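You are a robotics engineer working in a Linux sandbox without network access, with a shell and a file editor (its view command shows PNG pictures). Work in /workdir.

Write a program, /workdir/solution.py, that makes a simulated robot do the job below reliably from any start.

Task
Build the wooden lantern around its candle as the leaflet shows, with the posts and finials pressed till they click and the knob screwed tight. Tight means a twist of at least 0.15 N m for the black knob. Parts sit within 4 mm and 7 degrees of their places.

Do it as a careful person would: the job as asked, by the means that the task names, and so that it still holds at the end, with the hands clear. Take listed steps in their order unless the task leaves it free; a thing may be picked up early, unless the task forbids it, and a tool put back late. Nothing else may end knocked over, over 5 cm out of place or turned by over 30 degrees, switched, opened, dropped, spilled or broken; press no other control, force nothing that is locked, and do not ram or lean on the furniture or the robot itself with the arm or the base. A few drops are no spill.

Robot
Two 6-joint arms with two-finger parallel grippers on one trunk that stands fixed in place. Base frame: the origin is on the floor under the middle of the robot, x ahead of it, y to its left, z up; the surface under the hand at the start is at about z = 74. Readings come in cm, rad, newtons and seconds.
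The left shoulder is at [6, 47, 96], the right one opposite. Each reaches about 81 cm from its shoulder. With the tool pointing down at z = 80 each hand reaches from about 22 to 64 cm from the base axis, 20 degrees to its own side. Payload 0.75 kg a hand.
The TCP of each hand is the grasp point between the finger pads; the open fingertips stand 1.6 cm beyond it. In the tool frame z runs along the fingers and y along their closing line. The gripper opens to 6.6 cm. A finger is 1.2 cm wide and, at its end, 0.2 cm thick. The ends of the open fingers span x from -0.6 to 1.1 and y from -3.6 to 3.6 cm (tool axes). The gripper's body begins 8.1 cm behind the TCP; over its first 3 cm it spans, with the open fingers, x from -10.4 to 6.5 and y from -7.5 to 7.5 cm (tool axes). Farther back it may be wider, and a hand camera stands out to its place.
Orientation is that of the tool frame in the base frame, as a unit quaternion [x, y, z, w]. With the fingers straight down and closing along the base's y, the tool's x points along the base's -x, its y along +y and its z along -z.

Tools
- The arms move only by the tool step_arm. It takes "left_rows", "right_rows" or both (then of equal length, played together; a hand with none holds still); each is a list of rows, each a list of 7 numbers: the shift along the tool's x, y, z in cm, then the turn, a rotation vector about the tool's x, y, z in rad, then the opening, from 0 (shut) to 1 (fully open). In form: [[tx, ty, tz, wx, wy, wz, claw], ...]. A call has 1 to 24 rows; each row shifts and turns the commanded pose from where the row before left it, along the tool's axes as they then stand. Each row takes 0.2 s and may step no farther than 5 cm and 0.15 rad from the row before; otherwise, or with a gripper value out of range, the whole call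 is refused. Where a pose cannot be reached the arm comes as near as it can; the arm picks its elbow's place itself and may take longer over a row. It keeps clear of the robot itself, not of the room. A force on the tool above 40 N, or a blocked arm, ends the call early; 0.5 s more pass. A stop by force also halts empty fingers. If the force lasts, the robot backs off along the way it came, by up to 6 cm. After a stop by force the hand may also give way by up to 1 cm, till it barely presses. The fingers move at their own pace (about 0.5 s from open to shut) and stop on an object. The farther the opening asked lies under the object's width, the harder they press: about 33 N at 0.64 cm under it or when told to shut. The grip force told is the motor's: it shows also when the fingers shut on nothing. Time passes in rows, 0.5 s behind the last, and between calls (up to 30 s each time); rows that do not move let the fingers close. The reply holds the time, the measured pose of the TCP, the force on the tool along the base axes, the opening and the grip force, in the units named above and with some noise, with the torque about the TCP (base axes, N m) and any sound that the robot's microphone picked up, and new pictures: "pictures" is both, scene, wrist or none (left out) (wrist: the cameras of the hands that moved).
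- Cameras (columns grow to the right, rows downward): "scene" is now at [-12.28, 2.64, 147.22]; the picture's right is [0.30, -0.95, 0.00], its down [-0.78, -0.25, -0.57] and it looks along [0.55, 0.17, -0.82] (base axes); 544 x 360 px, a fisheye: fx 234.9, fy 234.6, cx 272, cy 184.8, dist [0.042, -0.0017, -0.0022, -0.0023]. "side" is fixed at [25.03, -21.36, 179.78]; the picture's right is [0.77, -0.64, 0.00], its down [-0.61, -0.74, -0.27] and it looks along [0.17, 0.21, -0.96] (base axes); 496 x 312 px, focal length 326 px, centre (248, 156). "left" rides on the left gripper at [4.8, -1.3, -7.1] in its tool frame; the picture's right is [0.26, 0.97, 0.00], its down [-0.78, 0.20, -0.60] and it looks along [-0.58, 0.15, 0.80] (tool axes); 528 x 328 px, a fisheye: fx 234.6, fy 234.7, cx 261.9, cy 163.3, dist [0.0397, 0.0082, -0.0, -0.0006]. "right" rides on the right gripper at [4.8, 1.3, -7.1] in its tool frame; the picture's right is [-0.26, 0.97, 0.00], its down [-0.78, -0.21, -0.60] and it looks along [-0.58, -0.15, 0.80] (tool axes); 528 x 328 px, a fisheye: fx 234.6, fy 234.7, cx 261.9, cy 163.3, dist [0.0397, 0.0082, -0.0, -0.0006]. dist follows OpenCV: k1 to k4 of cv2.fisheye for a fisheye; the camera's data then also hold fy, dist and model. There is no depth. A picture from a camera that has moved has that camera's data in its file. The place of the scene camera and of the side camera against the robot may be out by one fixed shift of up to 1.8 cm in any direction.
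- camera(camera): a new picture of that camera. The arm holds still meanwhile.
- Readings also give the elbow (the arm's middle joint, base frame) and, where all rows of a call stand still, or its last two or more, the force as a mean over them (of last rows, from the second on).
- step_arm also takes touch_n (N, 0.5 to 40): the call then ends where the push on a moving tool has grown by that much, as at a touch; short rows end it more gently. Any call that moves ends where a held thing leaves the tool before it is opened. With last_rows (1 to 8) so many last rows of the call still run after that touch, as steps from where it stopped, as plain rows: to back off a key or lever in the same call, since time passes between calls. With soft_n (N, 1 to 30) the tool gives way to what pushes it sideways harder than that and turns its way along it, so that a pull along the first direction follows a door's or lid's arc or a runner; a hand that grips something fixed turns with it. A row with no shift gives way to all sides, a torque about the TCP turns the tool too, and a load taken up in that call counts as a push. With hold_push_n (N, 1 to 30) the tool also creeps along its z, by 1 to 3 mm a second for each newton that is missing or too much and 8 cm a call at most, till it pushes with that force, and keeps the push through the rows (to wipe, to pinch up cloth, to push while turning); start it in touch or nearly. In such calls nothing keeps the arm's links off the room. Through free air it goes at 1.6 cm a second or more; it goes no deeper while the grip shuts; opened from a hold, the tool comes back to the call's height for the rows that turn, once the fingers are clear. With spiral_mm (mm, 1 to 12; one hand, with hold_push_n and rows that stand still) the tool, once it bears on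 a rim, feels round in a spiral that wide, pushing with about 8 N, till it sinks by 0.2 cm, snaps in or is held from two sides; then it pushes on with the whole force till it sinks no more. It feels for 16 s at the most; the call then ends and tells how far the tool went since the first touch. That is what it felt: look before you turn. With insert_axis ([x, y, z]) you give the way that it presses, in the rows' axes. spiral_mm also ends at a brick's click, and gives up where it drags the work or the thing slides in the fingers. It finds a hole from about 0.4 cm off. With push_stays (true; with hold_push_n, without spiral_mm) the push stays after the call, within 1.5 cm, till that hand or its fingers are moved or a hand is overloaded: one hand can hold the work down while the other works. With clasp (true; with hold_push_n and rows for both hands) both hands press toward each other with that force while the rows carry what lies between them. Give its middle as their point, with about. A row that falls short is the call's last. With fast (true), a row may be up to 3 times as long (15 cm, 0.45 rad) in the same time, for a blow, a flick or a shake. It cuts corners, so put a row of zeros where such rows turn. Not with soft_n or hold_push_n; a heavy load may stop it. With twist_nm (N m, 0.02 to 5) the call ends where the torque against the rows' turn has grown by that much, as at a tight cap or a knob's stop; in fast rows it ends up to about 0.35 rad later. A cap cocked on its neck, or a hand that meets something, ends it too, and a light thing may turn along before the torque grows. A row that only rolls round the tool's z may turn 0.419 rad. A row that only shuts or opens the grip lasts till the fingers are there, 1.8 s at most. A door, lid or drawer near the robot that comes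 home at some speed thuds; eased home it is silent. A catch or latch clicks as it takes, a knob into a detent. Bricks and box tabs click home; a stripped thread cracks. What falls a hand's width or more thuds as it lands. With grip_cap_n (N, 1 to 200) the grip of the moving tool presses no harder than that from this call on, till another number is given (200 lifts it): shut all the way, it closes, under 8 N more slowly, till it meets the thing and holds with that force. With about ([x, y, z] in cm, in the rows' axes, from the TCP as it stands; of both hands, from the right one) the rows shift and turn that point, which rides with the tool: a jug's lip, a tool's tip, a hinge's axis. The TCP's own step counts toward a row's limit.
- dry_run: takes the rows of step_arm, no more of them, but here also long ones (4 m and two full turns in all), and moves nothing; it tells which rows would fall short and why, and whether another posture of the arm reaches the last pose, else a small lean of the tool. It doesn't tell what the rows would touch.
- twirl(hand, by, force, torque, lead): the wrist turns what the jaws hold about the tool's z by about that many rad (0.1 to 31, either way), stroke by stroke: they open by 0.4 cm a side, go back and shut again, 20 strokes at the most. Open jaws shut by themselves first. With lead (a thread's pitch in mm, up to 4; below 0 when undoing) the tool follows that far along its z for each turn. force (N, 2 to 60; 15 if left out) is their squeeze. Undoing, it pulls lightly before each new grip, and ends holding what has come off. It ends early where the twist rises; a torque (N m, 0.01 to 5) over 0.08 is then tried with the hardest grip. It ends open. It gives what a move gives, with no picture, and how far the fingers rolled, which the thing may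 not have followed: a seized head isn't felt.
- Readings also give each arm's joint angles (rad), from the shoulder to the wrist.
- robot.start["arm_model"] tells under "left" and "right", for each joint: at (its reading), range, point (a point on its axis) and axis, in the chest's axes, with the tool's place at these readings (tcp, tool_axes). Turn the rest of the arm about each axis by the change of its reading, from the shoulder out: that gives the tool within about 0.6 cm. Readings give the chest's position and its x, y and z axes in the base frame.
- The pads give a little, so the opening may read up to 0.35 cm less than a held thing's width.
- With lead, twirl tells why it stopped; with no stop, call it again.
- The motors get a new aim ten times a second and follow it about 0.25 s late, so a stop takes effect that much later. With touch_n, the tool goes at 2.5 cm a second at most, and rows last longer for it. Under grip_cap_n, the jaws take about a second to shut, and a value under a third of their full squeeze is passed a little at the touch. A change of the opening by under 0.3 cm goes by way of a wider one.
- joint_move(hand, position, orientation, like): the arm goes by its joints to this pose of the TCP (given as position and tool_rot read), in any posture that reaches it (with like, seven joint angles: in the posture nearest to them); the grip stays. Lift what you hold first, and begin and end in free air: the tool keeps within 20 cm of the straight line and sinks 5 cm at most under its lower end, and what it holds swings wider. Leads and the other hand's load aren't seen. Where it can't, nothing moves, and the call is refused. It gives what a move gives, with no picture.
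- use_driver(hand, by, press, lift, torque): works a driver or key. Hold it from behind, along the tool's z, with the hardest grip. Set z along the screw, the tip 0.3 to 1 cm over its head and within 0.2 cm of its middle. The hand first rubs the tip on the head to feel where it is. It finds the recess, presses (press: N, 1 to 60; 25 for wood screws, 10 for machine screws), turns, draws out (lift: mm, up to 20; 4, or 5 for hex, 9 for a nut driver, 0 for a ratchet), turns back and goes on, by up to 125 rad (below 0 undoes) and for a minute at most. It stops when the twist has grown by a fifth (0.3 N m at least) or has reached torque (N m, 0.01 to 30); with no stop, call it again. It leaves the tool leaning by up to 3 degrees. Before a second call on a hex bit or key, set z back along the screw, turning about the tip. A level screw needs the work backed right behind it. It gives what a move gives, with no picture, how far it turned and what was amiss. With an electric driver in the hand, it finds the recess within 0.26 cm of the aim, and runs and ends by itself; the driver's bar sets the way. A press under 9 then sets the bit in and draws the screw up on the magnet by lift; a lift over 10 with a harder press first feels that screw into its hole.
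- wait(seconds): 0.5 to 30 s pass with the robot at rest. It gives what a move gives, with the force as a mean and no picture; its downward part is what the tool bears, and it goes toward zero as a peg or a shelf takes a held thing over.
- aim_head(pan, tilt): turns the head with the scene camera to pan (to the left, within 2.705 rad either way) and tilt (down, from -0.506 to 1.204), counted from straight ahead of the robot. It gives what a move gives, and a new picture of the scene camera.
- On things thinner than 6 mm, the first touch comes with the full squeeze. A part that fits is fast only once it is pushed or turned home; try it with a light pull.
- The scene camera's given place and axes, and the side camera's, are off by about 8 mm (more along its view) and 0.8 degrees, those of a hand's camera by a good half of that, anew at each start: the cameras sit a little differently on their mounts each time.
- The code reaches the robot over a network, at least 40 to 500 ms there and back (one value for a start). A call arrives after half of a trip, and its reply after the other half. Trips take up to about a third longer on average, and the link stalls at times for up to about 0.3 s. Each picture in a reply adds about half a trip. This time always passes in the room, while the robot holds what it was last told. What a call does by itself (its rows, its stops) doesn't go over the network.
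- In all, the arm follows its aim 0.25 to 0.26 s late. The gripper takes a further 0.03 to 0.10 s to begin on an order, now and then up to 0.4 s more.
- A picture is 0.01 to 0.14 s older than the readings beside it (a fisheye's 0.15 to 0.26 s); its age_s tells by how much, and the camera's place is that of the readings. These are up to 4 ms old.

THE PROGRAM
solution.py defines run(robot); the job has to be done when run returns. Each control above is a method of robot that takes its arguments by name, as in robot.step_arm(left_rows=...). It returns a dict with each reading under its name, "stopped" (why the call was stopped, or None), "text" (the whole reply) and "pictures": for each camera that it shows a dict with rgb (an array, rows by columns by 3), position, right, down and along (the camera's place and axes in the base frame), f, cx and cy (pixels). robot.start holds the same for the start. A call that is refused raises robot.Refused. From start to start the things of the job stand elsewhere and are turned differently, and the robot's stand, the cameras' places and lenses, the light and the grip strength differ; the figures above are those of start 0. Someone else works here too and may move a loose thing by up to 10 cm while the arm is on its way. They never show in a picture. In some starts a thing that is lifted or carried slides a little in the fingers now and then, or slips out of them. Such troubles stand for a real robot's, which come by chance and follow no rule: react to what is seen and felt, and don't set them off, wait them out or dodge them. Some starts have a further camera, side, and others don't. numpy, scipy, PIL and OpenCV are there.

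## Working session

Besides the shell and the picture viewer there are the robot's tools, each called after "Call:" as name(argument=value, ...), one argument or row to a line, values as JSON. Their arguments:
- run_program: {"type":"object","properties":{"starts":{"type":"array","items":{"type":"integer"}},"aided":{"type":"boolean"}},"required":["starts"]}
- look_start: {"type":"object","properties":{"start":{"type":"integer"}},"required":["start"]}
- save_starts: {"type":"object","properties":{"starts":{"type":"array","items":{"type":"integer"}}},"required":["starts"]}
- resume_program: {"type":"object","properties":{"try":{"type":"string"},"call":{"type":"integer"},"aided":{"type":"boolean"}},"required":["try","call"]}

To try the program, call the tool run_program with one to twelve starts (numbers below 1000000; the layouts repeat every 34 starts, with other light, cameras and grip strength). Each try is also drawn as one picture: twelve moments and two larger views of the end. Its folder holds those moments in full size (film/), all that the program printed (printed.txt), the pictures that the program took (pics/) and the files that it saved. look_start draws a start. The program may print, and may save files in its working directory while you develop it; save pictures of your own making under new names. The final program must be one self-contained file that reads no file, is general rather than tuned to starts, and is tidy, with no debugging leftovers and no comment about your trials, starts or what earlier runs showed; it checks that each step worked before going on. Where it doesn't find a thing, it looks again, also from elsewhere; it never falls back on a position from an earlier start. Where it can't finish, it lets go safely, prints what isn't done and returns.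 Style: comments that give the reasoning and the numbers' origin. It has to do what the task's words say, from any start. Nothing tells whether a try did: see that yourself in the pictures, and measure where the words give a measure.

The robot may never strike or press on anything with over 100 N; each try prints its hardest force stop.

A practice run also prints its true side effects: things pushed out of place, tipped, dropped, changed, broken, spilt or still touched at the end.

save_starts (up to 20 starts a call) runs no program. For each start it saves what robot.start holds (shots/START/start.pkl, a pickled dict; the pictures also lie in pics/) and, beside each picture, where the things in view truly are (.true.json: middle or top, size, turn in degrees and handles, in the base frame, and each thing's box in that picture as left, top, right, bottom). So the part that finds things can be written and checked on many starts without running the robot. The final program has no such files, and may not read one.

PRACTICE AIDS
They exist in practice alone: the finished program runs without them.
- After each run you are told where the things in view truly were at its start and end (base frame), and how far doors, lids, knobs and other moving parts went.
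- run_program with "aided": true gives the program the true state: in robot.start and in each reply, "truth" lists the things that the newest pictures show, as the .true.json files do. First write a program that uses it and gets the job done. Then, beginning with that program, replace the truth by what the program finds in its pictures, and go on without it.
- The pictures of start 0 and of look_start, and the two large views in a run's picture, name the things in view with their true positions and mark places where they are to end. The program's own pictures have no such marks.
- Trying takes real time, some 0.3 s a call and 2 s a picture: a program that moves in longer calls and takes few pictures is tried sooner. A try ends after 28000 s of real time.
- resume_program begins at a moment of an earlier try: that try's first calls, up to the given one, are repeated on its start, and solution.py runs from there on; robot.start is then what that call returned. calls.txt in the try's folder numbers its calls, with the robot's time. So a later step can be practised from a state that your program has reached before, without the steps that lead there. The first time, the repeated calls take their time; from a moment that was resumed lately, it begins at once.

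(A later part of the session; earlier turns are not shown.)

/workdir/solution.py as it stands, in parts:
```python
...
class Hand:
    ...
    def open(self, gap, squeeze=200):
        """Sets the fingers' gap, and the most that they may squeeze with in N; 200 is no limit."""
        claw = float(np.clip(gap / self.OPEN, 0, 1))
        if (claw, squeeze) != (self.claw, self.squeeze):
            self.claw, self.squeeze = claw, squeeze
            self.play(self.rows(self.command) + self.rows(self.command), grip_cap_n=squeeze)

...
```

Call:
run_program(
  starts=[134,135,105,102,103,104,107,108,110,111,112,158],
)

```text
start 134: the program ran to its end; ended at 1836 s after 931 calls; force stops 0; side effects: none; picture: runs/027_start134/film.png
truly, at the start (base frame, cm): lantern base middle [48.6, -0.7, 75.3], turned 91.0 degrees; candle dish middle [42.7, -38.4, 75.2], turned -64.0 degrees; battery candle middle [47.0, -51.0, 78.4], turned 81.0 degrees; cross panel middle [39.8, 35.2, 80.9], turned -89.0 degrees; cross panel middle [45.0, 35.3, 80.9], turned -89.0 degrees; cross panel middle [50.2, 35.4, 80.9], turned -89.0 degrees; cross panel middle [55.4, 35.5, 80.9], turned -89.0 degrees; roof plate middle [47.6, -22.7, 79.6], turned 100.0 degrees; large roof block middle [32.5, 0.1, 74.6], turned -33.0 degrees; medium roof block middle [33.1, -32.1, 75.1], turned -40.0 degrees; small roof block middle [56.3, -20.9, 75.1], turned 55.0 degrees; white bead middle [64.9, 26.6, 74.9], turned 150.0 degrees; corner post middle [40.0, 22.2, 82.0], turned -89.0 degrees; corner post middle [45.2, 22.3, 82.0], turned -89.0 degrees; corner post middle [50.4, 22.4, 82.0], turned -89.0 degrees; corner post middle [55.6, 22.5, 82.0], turned -89.0 degrees
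truly, at the end (base frame, cm): lantern base middle [30.3, 4.3, 75.3], turned 91.0 degrees; candle dish middle [30.4, 4.4, 76.7], turned -142.0 degrees; battery candle middle [30.5, 4.4, 81.2], turned 30.0 degrees; cross panel middle [30.5, -0.7, 82.4], turned -179.0 degrees; cross panel middle [35.3, 4.4, 82.4], turned 91.0 degrees; cross panel middle [25.3, 4.2, 82.4], turned 91.0 degrees; cross panel middle [30.3, 9.3, 82.4], turned -179.0 degrees; roof plate middle [30.3, 4.4, 92.9], turned 90.0 degrees; large roof block middle [30.3, 4.4, 91.1], turned -89.0 degrees; medium roof block middle [30.3, 4.4, 92.3], turned -180.0 degrees; small roof block middle [30.3, 4.4, 93.5], turned -180.0 degrees; white bead middle [30.3, 4.4, 95.0], turned 105.0 degrees; corner post middle [35.4, -0.6, 82.3], turned -179.0 degrees; corner post middle [25.4, -0.7, 82.3], turned -89.0 degrees; corner post middle [35.2, 9.4, 82.3], turned -88.0 degrees; corner post middle [25.2, 9.3, 82.3], turned -179.0 degrees
The lantern is built.
calls 931 pics 319 cpu 264 left 0 skipped []

start 135: the program ran to its end; ended at 1851 s after 942 calls; force stops 0; side effects: none; picture: runs/027_start135/film.png
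truly, at the start (base frame, cm): lantern base middle [53.1, 3.9, 75.3], turned 11.0 degrees; candle dish middle [70.2, -37.9, 74.7], turned 35.0 degrees; battery candle middle [61.8, -31.1, 78.4], turned 143.0 degrees; cross panel middle [38.7, 35.7, 80.9], turned -90.0 degrees; cross panel middle [43.9, 35.6, 80.9], turned -90.0 degrees; cross panel middle [49.1, 35.6, 80.9], turned -90.0 degrees; cross panel middle [54.3, 35.6, 80.9], turned -90.0 degrees; roof plate middle [45.4, -21.7, 79.6], turned 36.0 degrees; large roof block middle [28.8, -10.9, 74.6], turned 105.0 degrees; medium roof block middle [30.6, 7.5, 74.6], turned 7.0 degrees; small roof block middle [44.5, -51.7, 74.6], turned 143.0 degrees; white bead middle [41.3, 18.1, 75.4], turned -105.0 degrees; corner post middle [38.6, 22.7, 82.0], turned -90.0 degrees; corner post middle [43.8, 22.6, 82.0], turned -90.0 degrees; corner post middle [49.0, 22.6, 82.0], turned -90.0 degrees; corner post middle [54.2, 22.6, 82.0], turned -90.0 degrees
truly, at the end (base frame, cm): lantern base middle [30.3, 4.8, 75.3], turned -8.0 degrees; candle dish middle [30.3, 4.9, 76.7], turned 131.0 degrees; battery candle middle [30.4, 4.9, 81.2], turned -177.0 degrees; cross panel middle [29.6, -0.2, 82.4], turned 172.0 degrees; cross panel middle [35.3, 4.1, 82.4], turned 82.0 degrees; cross panel middle [25.3, 5.5, 82.4], turned -97.0 degrees; cross panel middle [31.0, 9.8, 82.4], turned 172.0 degrees; roof plate middle [30.3, 4.8, 92.9], turned -8.0 degrees; large roof block middle [30.2, 4.8, 91.1], turned 83.0 degrees; medium roof block middle [30.2, 4.8, 92.3], turned -6.0 degrees; small roof block middle [30.2, 4.8, 93.5], turned -7.0 degrees; white bead middle [30.2, 4.8, 95.0], turned -35.0 degrees; corner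 post middle [34.6, -0.8, 82.3], turned 172.0 degrees; corner post middle [24.7, 0.6, 82.3], turned 170.0 degrees; corner post middle [35.9, 9.1, 82.3], turned -98.0 degrees; corner post middle [26.0, 10.5, 82.3], turned -8.0 degrees
The lantern is built.
calls 942 pics 314 cpu 245 left 0 skipped []

start 105: the program ran to its end; ended at 2081 s after 1076 calls; force stops 0; side effects: none; picture: runs/027_start105/film.png
truly, at the start (base frame, cm): lantern base middle [54.3, 2.7, 75.3], turned -54.0 degrees; candle dish middle [60.8, -51.4, 74.7], turned -48.0 degrees; battery candle middle [67.2, -29.3, 78.4], turned -83.0 degrees; cross panel middle [44.0, 34.5, 80.9], turned -90.0 degrees; cross panel middle [49.2, 34.5, 80.9], turned -90.0 degrees; cross panel middle [54.4, 34.5, 80.9], turned -90.0 degrees; cross panel middle [59.6, 34.5, 80.9], turned -90.0 degrees; roof plate middle [38.7, -42.7, 79.5], turned -173.0 degrees; small roof block middle [37.6, -26.9, 75.1], turned 174.0 degrees; white bead middle [47.4, 49.7, 74.9], turned -102.0 degrees; corner post middle [44.0, 21.5, 82.0], turned -90.0 degrees; corner post middle [49.2, 21.5, 82.0], turned -90.0 degrees; corner post middle [54.4, 21.5, 82.0], turned -90.0 degrees; corner post middle [59.6, 21.5, 82.0], turned -90.0 degrees; black knob middle [35.2, 4.6, 75.5], turned 58.0 degrees; small finial middle [56.6, -33.9, 75.4], turned 25.0 degrees
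truly, at the end (base frame, cm): lantern base middle [35.4, 4.1, 75.3], turned -102.0 degrees; candle dish middle [35.4, 4.1, 76.7], turned 26.0 degrees; battery candle middle [35.4, 4.2, 81.2], turned -36.0 degrees; cross panel middle [34.3, -0.8, 82.4], turned 168.0 degrees; cross panel middle [40.2, 3.0, 82.4], turned -102.0 degrees; cross panel middle [30.5, 5.2, 82.4], turned -102.0 degrees; cross panel middle [36.5, 9.0, 82.4], turned -12.0 degrees; roof plate middle [35.4, 4.1, 92.9], turned -13.0 degrees; large roof block middle [35.3, 4.1, 91.1], turned -13.0 degrees; medium roof block middle [35.3, 4.1, 92.3], turned -13.0 degrees; small roof block middle [35.3, 4.1, 93.5], turned -13.0 degrees; white bead middle [35.3, 4.1, 95.0], turned -57.0 degrees; corner post middle [39.2, -1.8, 82.3], turned 168.0 degrees; corner post middle [29.4, 0.3, 82.3], turned -13.0 degrees; corner post middle [41.3, 7.9, 82.3], turned 167.0 degrees; corner post middle [31.6, 10.1, 82.3], turned 168.0 degrees
The lantern is built.
calls 1076 pics 396 cpu 265 left 0 skipped []

start 102: the program ran to its end; ended at 2210 s after 982 calls; force stops 0; side effects: none; picture: runs/027_start102/film.png
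truly, at the start (base frame, cm): lantern base middle [54.4, -6.9, 75.3], turned -86.0 degrees; candle dish middle [63.7, -39.1, 74.7], turned -91.0 degrees; battery candle middle [66.8, -32.2, 78.4], turned -176.0 degrees; cross panel middle [41.4, 31.3, 80.9], turned -91.0 degrees; cross panel middle [46.6, 31.3, 80.9], turned -91.0 degrees; cross panel middle [51.8, 31.2, 80.9], turned -91.0 degrees; cross panel middle [57.0, 31.2, 80.9], turned -91.0 degrees; roof plate middle [45.5, -28.2, 79.6], turned -32.0 degrees; large roof block middle [29.8, -14.6, 74.6], turned 75.0 degrees; medium roof block middle [47.1, -43.8, 75.1], turned -52.0 degrees; small roof block middle [49.2, -18.2, 74.6], turned 28.0 degrees; white bead middle [44.3, 4.8, 74.9], turned 149.0 degrees; corner post middle [41.3, 18.3, 82.0], turned -91.0 degrees; corner post middle [46.5, 18.3, 82.0], turned -91.0 degrees; corner post middle [51.7, 18.2, 82.0], turned -91.0 degrees; corner post middle [56.9, 18.2, 82.0], turned -91.0 degrees
truly, at the end (base frame, cm): lantern base middle [29.8, 2.0, 75.3], turned -99.0 degrees; candle dish middle [29.8, 2.0, 76.7], turned -36.0 degrees; battery candle middle [29.8, 2.0, 81.2], turned -156.0 degrees; cross panel middle [29.1, -3.0, 82.4], turned 171.0 degrees; cross panel middle [34.8, 1.2, 82.4], turned 81.0 degrees; cross panel middle [24.9, 2.7, 82.4], turned -98.0 degrees; cross panel middle [30.6, 6.9, 82.4], turned -8.0 degrees; roof plate middle [29.9, 2.0, 92.9], turned -99.0 degrees; large roof block middle [29.8, 2.1, 91.1], turned -9.0 degrees; medium roof block middle [29.8, 2.1, 92.3], turned -99.0 degrees; small roof block middle [29.8, 2.1, 93.5], turned 171.0 degrees; white bead middle [29.8, 2.1, 95.0], turned -91.0 degrees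; corner post middle [34.0, -3.7, 82.3], turned 171.0 degrees; corner post middle [24.1, -2.2, 82.3], turned 171.0 degrees; corner post middle [35.5, 6.2, 82.3], turned 171.0 degrees; corner post middle [25.6, 7.7, 82.3], turned 170.0 degrees
The lantern is built.
calls 982 pics 354 cpu 280 left 0 skipped []

start 103: the program ran to its end; ended at 2170 s after 954 calls; force stops 0; side effects: none; picture: runs/027_start103/film.png
truly, at the start (base frame, cm): lantern base middle [62.3, 10.3, 75.3], turned 137.0 degrees; candle dish middle [45.8, -20.0, 75.2], turned 93.0 degrees; battery candle middle [71.9, -31.9, 78.4], turned 27.0 degrees; cross panel middle [50.7, 43.7, 80.9], turned -85.0 degrees; cross panel middle [55.8, 44.1, 80.9], turned -85.0 degrees; cross panel middle [61.0, 44.5, 80.9], turned -85.0 degrees; cross panel middle [66.2, 44.9, 80.9], turned -85.0 degrees; roof plate middle [64.9, -13.9, 79.6], turned -26.0 degrees; large roof block middle [44.8, 11.9, 74.6], turned 48.0 degrees; medium roof block middle [51.6, -9.4, 75.1], turned -81.0 degrees; small roof block middle [58.8, -37.4, 74.6], turned -99.0 degrees; white bead middle [52.6, 26.8, 75.4], turned -150.0 degrees; corner post middle [51.7, 30.7, 82.0], turned -85.0 degrees; corner post middle [56.9, 31.1, 82.0], turned -85.0 degrees; corner post middle [62.1, 31.6, 82.0], turned -85.0 degrees; corner post middle [67.2, 32.0, 82.0], turned -85.0 degrees
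truly, at the end (base frame, cm): lantern base middle [39.7, 8.3, 75.3], turned 88.0 degrees; candle dish middle [39.6, 8.3, 76.7], turned 1.0 degrees; battery candle middle [39.7, 8.3, 81.2], turned 81.0 degrees; cross panel middle [39.5, 3.3, 82.4], turned 178.0 degrees; cross panel middle [44.7, 8.1, 82.4], turned 89.0 degrees; cross panel middle [34.6, 8.4, 82.4], turned -92.0 degrees; cross panel middle [39.9, 13.3, 82.4], turned -2.0 degrees; roof plate middle [39.7, 8.4, 92.9], turned -2.0 degrees; large roof block middle [39.7, 8.3, 91.1], turned 178.0 degrees; medium roof block middle [39.7, 8.4, 92.3], turned -92.0 degrees; small roof block middle [39.7, 8.4, 93.5], turned -92.0 degrees; white bead middle [39.7, 8.3, 95.0], turned -109.0 degrees; corner post middle [44.5, 3.2, 82.3], turned 179.0 degrees; corner post middle [34.5, 3.4, 82.3], turned 178.0 degrees; corner post middle [44.8, 13.2, 82.3], turned 177.0 degrees; corner post middle [34.8, 13.4, 82.3], turned -92.0 degrees
Trouble: the finial is not where it was
The lantern is built.
calls 954 pics 321 cpu 243 left 0 skipped []

start 104: the program ran to its end; ended at 2159 s after 922 calls; force stops 0; side effects: none; picture: runs/027_start104/film.png
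truly, at the start (base frame, cm): lantern base middle [53.9, -1.3, 75.3], turned 23.0 degrees; candle dish middle [36.0, -36.9, 75.2], turned -161.0 degrees; battery candle middle [39.4, -29.5, 78.9], turned -95.0 degrees; cross panel middle [45.7, 35.9, 80.9], turned -85.0 degrees; cross panel middle [50.8, 36.3, 80.9], turned -85.0 degrees; cross panel middle [56.0, 36.8, 80.9], turned -85.0 degrees; cross panel middle [61.2, 37.2, 80.9], turned -85.0 degrees; roof plate middle [54.2, -27.6, 79.6], turned 94.0 degrees; large roof block middle [38.9, -19.6, 75.1], turned 14.0 degrees; medium roof block middle [34.9, -47.8, 74.6], turned 176.0 degrees; small roof block middle [47.7, -51.6, 74.6], turned -83.0 degrees; white bead middle [32.5, 12.5, 74.9], turned 45.0 degrees; corner post middle [46.8, 22.9, 82.0], turned -85.0 degrees; corner post middle [52.0, 23.4, 82.0], turned -85.0 degrees; corner post middle [57.1, 23.8, 82.0], turned -85.0 degrees; corner post middle [62.3, 24.2, 82.0], turned -85.0 degrees
truly, at the end (base frame, cm): lantern base middle [35.1, 2.7, 75.3], turned -2.0 degrees; candle dish middle [35.2, 2.7, 76.7], turned 15.0 degrees; battery candle middle [35.1, 2.8, 81.2], turned 161.0 degrees; cross panel middle [34.9, -2.3, 82.4], turned 178.0 degrees; cross panel middle [40.2, 2.4, 82.4], turned 88.0 degrees; cross panel middle [30.1, 2.8, 82.4], turned 88.0 degrees; cross panel middle [35.4, 7.7, 82.4], turned -3.0 degrees; roof plate middle [35.2, 2.7, 92.9], turned 178.0 degrees; large roof block middle [35.1, 2.8, 91.1], turned 178.0 degrees; medium roof block middle [35.2, 2.8, 92.3], turned 88.0 degrees; small roof block middle [35.1, 2.7, 93.5], turned 174.0 degrees; white bead middle [35.2, 2.7, 95.0], turned 97.0 degrees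; corner post middle [39.9, -2.5, 82.3], turned 178.0 degrees; corner post middle [29.9, -2.1, 82.3], turned 178.0 degrees; corner post middle [40.3, 7.5, 82.3], turned -92.0 degrees; corner post middle [30.3, 7.9, 82.3], turned -92.0 degrees
The lantern is built.
calls 922 pics 320 cpu 290 left 0 skipped []

start 107: the program ran to its end; ended at 2103 s after 940 calls; force stops 0; side effects: none; picture: runs/027_start107/film.png
truly, at the start (base frame, cm): lantern base middle [54.9, 1.0, 75.3], turned 11.0 degrees; candle dish middle [48.6, -35.3, 75.2], turned 93.0 degrees; battery candle middle [56.8, -34.4, 78.9], turned -153.0 degrees; cross panel middle [38.5, 36.9, 80.9], turned -93.0 degrees; cross panel middle [43.7, 36.6, 80.9], turned -93.0 degrees; cross panel middle [48.9, 36.3, 80.9], turned -93.0 degrees; cross panel middle [54.1, 36.0, 80.9], turned -93.0 degrees; roof plate middle [52.8, -19.4, 79.6], turned -178.0 degrees; large roof block middle [28.9, -4.3, 74.6], turned 148.0 degrees; medium roof block middle [41.7, -3.4, 74.6], turned -158.0 degrees; small roof block middle [33.5, -38.8, 75.1], turned 25.0 degrees; white bead middle [31.5, 42.7, 75.4], turned -122.0 degrees; corner post middle [37.8, 23.9, 82.0], turned -93.0 degrees; corner post middle [43.0, 23.6, 82.0], turned -93.0 degrees; corner post middle [48.2, 23.3, 82.0], turned -93.0 degrees; corner post middle [53.4, 23.0, 82.0], turned -93.0 degrees
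truly, at the end (base frame, cm): lantern base middle [31.3, 4.8, 75.3], turned -17.0 degrees; candle dish middle [31.3, 4.9, 76.7], turned -148.0 degrees; battery candle middle [31.3, 4.9, 81.2], turned -114.0 degrees; cross panel middle [36.0, 3.3, 82.4], turned 73.0 degrees; cross panel middle [29.8, 0.0, 82.4], turned 163.0 degrees; cross panel middle [32.7, 9.6, 82.4], turned -17.0 degrees; cross panel middle [26.5, 6.3, 82.4], turned 73.0 degrees; roof plate middle [31.3, 4.9, 92.9], turned -107.0 degrees; large roof block middle [31.3, 4.9, 91.1], turned 165.0 degrees; medium roof block middle [31.3, 4.9, 92.3], turned -105.0 degrees; small roof block middle [31.3, 4.9, 93.5], turned -16.0 degrees; white bead middle [31.3, 4.9, 95.0], turned 84.0 degrees; corner post middle [34.6, -1.4, 82.3], turned -107.0 degrees; corner post middle [37.5, 8.1, 82.3], turned 163.0 degrees; corner post middle [25.0, 1.5, 82.3], turned 163.0 degrees; corner post middle [28.0, 11.1, 82.3], turned -19.0 degrees
The lantern is built.
calls 940 pics 334 cpu 292 left 0 skipped []

start 108: the program ran to its end; ended at 1916 s after 994 calls; force stops 0; side effects: none; picture: runs/027_start108/film.png
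truly, at the start (base frame, cm): lantern base middle [47.7, -7.6, 75.3], turned -20.0 degrees; candle dish middle [48.3, -43.7, 75.2], turned -34.0 degrees; battery candle middle [50.1, -53.3, 78.4], turned -121.0 degrees; cross panel middle [44.9, 27.9, 80.9], turned -87.0 degrees; cross panel middle [50.1, 28.1, 80.9], turned -87.0 degrees; cross panel middle [55.3, 28.4, 80.9], turned -87.0 degrees; cross panel middle [60.5, 28.6, 80.9], turned -87.0 degrees; roof plate middle [60.1, -25.6, 79.6], turned -91.0 degrees; large roof block middle [47.1, -26.4, 75.1], turned 55.0 degrees; medium roof block middle [32.6, -12.6, 74.6], turned -138.0 degrees; small roof block middle [69.7, -47.8, 74.6], turned -40.0 degrees; white bead middle [42.3, 40.9, 74.9], turned 13.0 degrees; corner post middle [45.5, 14.9, 82.0], turned -87.0 degrees; corner post middle [50.7, 15.1, 82.0], turned -87.0 degrees; corner post middle [55.9, 15.4, 82.0], turned -87.0 degrees; corner post middle [61.1, 15.6, 82.0], turned -87.0 degrees
truly, at the end (base frame, cm): lantern base middle [35.2, -3.1, 75.3], turned -4.0 degrees; candle dish middle [35.2, -3.1, 76.7], turned -1.0 degrees; battery candle middle [35.3, -3.2, 81.2], turned -32.0 degrees; cross panel middle [35.0, -8.1, 82.4], turned 176.0 degrees; cross panel middle [40.2, -3.4, 82.4], turned -94.0 degrees; cross panel middle [30.3, -2.9, 82.4], turned -94.0 degrees; cross panel middle [35.6, 1.8, 82.4], turned -4.0 degrees; roof plate middle [35.2, -3.1, 92.9], turned -3.0 degrees; large roof block middle [35.2, -3.1, 91.1], turned 0.0 degrees; medium roof block middle [35.2, -3.1, 92.3], turned -180.0 degrees; small roof block middle [35.2, -3.1, 93.5], turned 89.0 degrees; white bead middle [35.2, -3.1, 95.0], turned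 -169.0 degrees; corner post middle [39.9, -8.4, 82.3], turned 177.0 degrees; corner post middle [29.9, -7.8, 82.3], turned 177.0 degrees; corner post middle [40.5, 1.6, 82.3], turned -94.0 degrees; corner post middle [30.5, 2.2, 82.3], turned -94.0 degrees
The lantern is built.
calls 994 pics 358 cpu 287 left 0 skipped []

start 110: the program ran to its end; ended at 2023 s after 1049 calls; force stops 0; side effects: none; picture: runs/027_start110/film.png
truly, at the start (base frame, cm): lantern base middle [49.6, 10.0, 75.3], turned 99.0 degrees; candle dish middle [67.6, -26.0, 74.7], turned -72.0 degrees; battery candle middle [60.3, -7.2, 78.4], turned -152.0 degrees; cross panel middle [38.1, 40.7, 80.9], turned -86.0 degrees; cross panel middle [43.3, 41.1, 80.9], turned -86.0 degrees; cross panel middle [48.5, 41.4, 80.9], turned -86.0 degrees; cross panel middle [53.7, 41.8, 80.9], turned -86.0 degrees; roof plate middle [42.4, -30.7, 79.4], turned -93.0 degrees; large roof block middle [31.7, -7.4, 74.6], turned 90.0 degrees; medium roof block middle [36.7, -29.4, 75.1], turned -69.0 degrees; small roof block middle [54.6, -45.7, 74.6], turned 84.0 degrees; white bead middle [42.3, 33.8, 75.4], turned -6.0 degrees; corner post middle [39.1, 27.7, 82.0], turned -86.0 degrees; corner post middle [44.2, 28.1, 82.0], turned -86.0 degrees; corner post middle [49.4, 28.5, 82.0], turned -86.0 degrees; corner post middle [54.6, 28.8, 82.0], turned -86.0 degrees
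truly, at the end (base frame, cm): lantern base middle [30.7, 5.8, 75.3], turned 69.0 degrees; candle dish middle [30.7, 5.8, 76.7], turned -4.0 degrees; battery candle middle [30.7, 5.9, 81.2], turned -106.0 degrees; cross panel middle [35.4, 4.0, 82.4], turned -111.0 degrees; cross panel middle [28.9, 1.2, 82.4], turned -21.0 degrees; cross panel middle [32.5, 10.5, 82.4], turned -21.0 degrees; cross panel middle [26.1, 7.6, 82.4], turned 69.0 degrees; roof plate middle [30.8, 5.9, 92.9], turned 68.0 degrees; large roof block middle [30.7, 5.9, 91.1], turned 69.0 degrees; medium roof block middle [30.7, 5.9, 92.3], turned 69.0 degrees; small roof block middle [30.7, 5.9, 93.5], turned 69.0 degrees; white bead middle [30.8, 5.9, 95.0], turned 32.0 degrees; corner post middle [33.6, -0.6, 82.3], turned 158.0 degrees; corner post middle [37.2, 8.7, 82.3], turned 70.0 degrees; corner post middle [24.3, 3.0, 82.3], turned 68.0 degrees; corner post middle [27.9, 12.3, 82.3], turned -21.0 degrees
Trouble: the base does not come along
The lantern is built.
calls 1049 pics 373 cpu 281 left 0 skipped []

start 111: the program ran to its end; ended at 1855 s after 1002 calls; force stops 0; side effects: none; picture: runs/027_start111/film.png
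truly, at the start (base frame, cm): lantern base middle [62.2, 10.9, 75.3], turned -81.0 degrees; candle dish middle [43.1, -27.7, 75.2], turned 164.0 degrees; battery candle middle [55.6, -9.4, 78.9], turned -27.0 degrees; cross panel middle [50.9, 47.0, 80.9], turned -86.0 degrees; cross panel middle [56.1, 47.3, 80.9], turned -86.0 degrees; cross panel middle [61.3, 47.7, 80.9], turned -86.0 degrees; cross panel middle [66.5, 48.1, 80.9], turned -86.0 degrees; roof plate middle [53.9, -29.1, 79.2], turned 97.0 degrees; large roof block middle [46.5, 6.6, 74.6], turned 126.0 degrees; medium roof block middle [38.6, 16.3, 74.6], turned 173.0 degrees; small roof block middle [49.1, -9.7, 75.1], turned 4.0 degrees; white bead middle [46.0, 50.5, 75.4], turned 9.0 degrees; corner post middle [51.9, 34.0, 82.0], turned -86.0 degrees; corner post middle [57.1, 34.4, 82.0], turned -86.0 degrees; corner post middle [62.3, 34.8, 82.0], turned -86.0 degrees; corner post middle [67.4, 35.1, 82.0], turned -86.0 degrees
truly, at the end (base frame, cm): lantern base middle [40.1, 9.4, 75.3], turned -102.0 degrees; candle dish middle [40.1, 9.4, 76.7], turned -109.0 degrees; battery candle middle [40.0, 9.4, 81.2], turned 7.0 degrees; cross panel middle [45.0, 8.3, 82.4], turned 78.0 degrees; cross panel middle [39.1, 4.4, 82.4], turned 168.0 degrees; cross panel middle [41.2, 14.2, 82.4], turned -12.0 degrees; cross panel middle [35.2, 10.4, 82.4], turned -102.0 degrees; roof plate middle [40.2, 9.4, 92.9], turned 78.0 degrees; large roof block middle [40.2, 9.4, 91.1], turned 168.0 degrees; medium roof block middle [40.2, 9.4, 92.3], turned -102.0 degrees; small roof block middle [40.2, 9.4, 93.5], turned -12.0 degrees; white bead middle [40.2, 9.5, 95.0], turned -168.0 degrees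; corner post middle [44.0, 3.4, 82.3], turned -102.0 degrees; corner post middle [46.0, 13.2, 82.3], turned -103.0 degrees; corner post middle [34.2, 5.5, 82.3], turned -103.0 degrees; corner post middle [36.3, 15.3, 82.3], turned 168.0 degrees
Trouble: the bead is not where it was
The lantern is built.
calls 1002 pics 354 cpu 252 left 0 skipped []

start 112: the program ran to its end; ended at 1838 s after 955 calls; force stops 0; side effects: none; picture: runs/027_start112/film.png
truly, at the start (base frame, cm): lantern base middle [50.1, -5.2, 75.3], turned -180.0 degrees; candle dish middle [35.2, -54.0, 74.7], turned 108.0 degrees; battery candle middle [41.1, -17.9, 78.4], turned -174.0 degrees; cross panel middle [46.1, 33.9, 80.9], turned -96.0 degrees; cross panel middle [51.3, 33.4, 80.9], turned -96.0 degrees; cross panel middle [56.5, 32.9, 80.9], turned -96.0 degrees; cross panel middle [61.6, 32.3, 80.9], turned -96.0 degrees; roof plate middle [56.2, -24.4, 79.6], turned -93.0 degrees; large roof block middle [41.3, -29.0, 75.1], turned -176.0 degrees; medium roof block middle [31.6, -12.6, 74.6], turned 93.0 degrees; small roof block middle [59.3, -55.3, 74.6], turned -88.0 degrees; white bead middle [54.3, 11.7, 74.9], turned -124.0 degrees; corner post middle [44.8, 21.0, 82.0], turned -96.0 degrees; corner post middle [50.0, 20.5, 82.0], turned -96.0 degrees; corner post middle [55.1, 19.9, 82.0], turned -96.0 degrees; corner post middle [60.3, 19.4, 82.0], turned -96.0 degrees
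truly, at the end (base frame, cm): lantern base middle [35.4, 4.7, 75.3], turned 169.0 degrees; candle dish middle [35.5, 4.6, 76.7], turned -39.0 degrees; battery candle middle [35.5, 4.7, 81.2], turned -21.0 degrees; cross panel middle [34.5, -0.2, 82.4], turned -11.0 degrees; cross panel middle [40.3, 3.6, 82.4], turned -101.0 degrees; cross panel middle [30.5, 5.6, 82.4], turned -101.0 degrees; cross panel middle [36.4, 9.5, 82.4], turned -11.0 degrees; roof plate middle [35.5, 4.7, 92.9], turned -12.0 degrees; large roof block middle [35.4, 4.7, 91.1], turned 79.0 degrees; medium roof block middle [35.4, 4.7, 92.3], turned -12.0 degrees; small roof block middle [35.5, 4.7, 93.5], turned 78.0 degrees; white bead middle [35.5, 4.7, 95.0], turned -108.0 degrees; corner post middle [39.4, -1.2, 82.3], turned 169.0 degrees; corner post middle [29.5, 0.7, 82.3], turned -11.0 degrees; corner post middle [41.3, 8.6, 82.3], turned 169.0 degrees; corner post middle [31.5, 10.5, 82.3], turned 168.0 degrees
Trouble: the finial is not where it was
The lantern is built.
calls 955 pics 325 cpu 274 left 0 skipped []

start 158: the program ran to its end; ended at 2312 s after 1034 calls; force stops 0; side effects: none; picture: runs/027_start158/film.png
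truly, at the start (base frame, cm): lantern base middle [49.5, 10.6, 75.3], turned -98.0 degrees; candle dish middle [56.3, -2.5, 74.7], turned -89.0 degrees; battery candle middle [71.2, -20.4, 78.4], turned -83.0 degrees; cross panel middle [45.7, 46.9, 80.9], turned -89.0 degrees; cross panel middle [50.9, 47.0, 80.9], turned -89.0 degrees; cross panel middle [56.1, 47.1, 80.9], turned -89.0 degrees; cross panel middle [61.3, 47.1, 80.9], turned -89.0 degrees; roof plate middle [38.7, -6.7, 79.6], turned -83.0 degrees; medium roof block middle [35.2, 1.7, 74.6], turned -163.0 degrees; small roof block middle [50.0, -30.4, 75.1], turned -3.0 degrees; white bead middle [57.7, 39.1, 75.4], turned -84.0 degrees; corner post middle [45.9, 33.9, 82.0], turned -89.0 degrees; corner post middle [51.1, 34.0, 82.0], turned -89.0 degrees; corner post middle [56.3, 34.1, 82.0], turned -89.0 degrees; corner post middle [61.5, 34.1, 82.0], turned -89.0 degrees; black knob middle [65.4, 18.8, 75.5], turned 49.0 degrees
truly, at the end (base frame, cm): lantern base middle [36.4, 8.4, 75.3], turned -80.0 degrees; candle dish middle [36.3, 8.5, 76.7], turned -46.0 degrees; battery candle middle [36.3, 8.5, 81.2], turned 6.0 degrees; cross panel middle [37.2, 3.5, 82.4], turned -170.0 degrees; cross panel middle [41.3, 9.3, 82.4], turned 100.0 degrees; cross panel middle [31.5, 7.5, 82.4], turned -80.0 degrees; cross panel middle [35.6, 13.3, 82.4], turned 10.0 degrees; roof plate middle [36.4, 8.5, 92.9], turned -80.0 degrees; large roof block middle [36.4, 8.4, 91.1], turned -170.0 degrees; medium roof block middle [36.4, 8.5, 92.3], turned -80.0 degrees; small roof block middle [36.4, 8.5, 93.5], turned -170.0 degrees; white bead middle [36.4, 8.5, 95.0], turned -122.0 degrees;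 corner post middle [42.1, 4.4, 82.3], turned -170.0 degrees; corner post middle [32.3, 2.7, 82.3], turned 100.0 degrees; corner post middle [40.4, 14.2, 82.3], turned -170.0 degrees; corner post middle [30.6, 12.5, 82.3], turned -171.0 degrees
Trouble: the finial lies on its side
Trouble: the finial has not clicked
The lantern is built.
calls 1034 pics 363 cpu 290 left 0 skipped []
```

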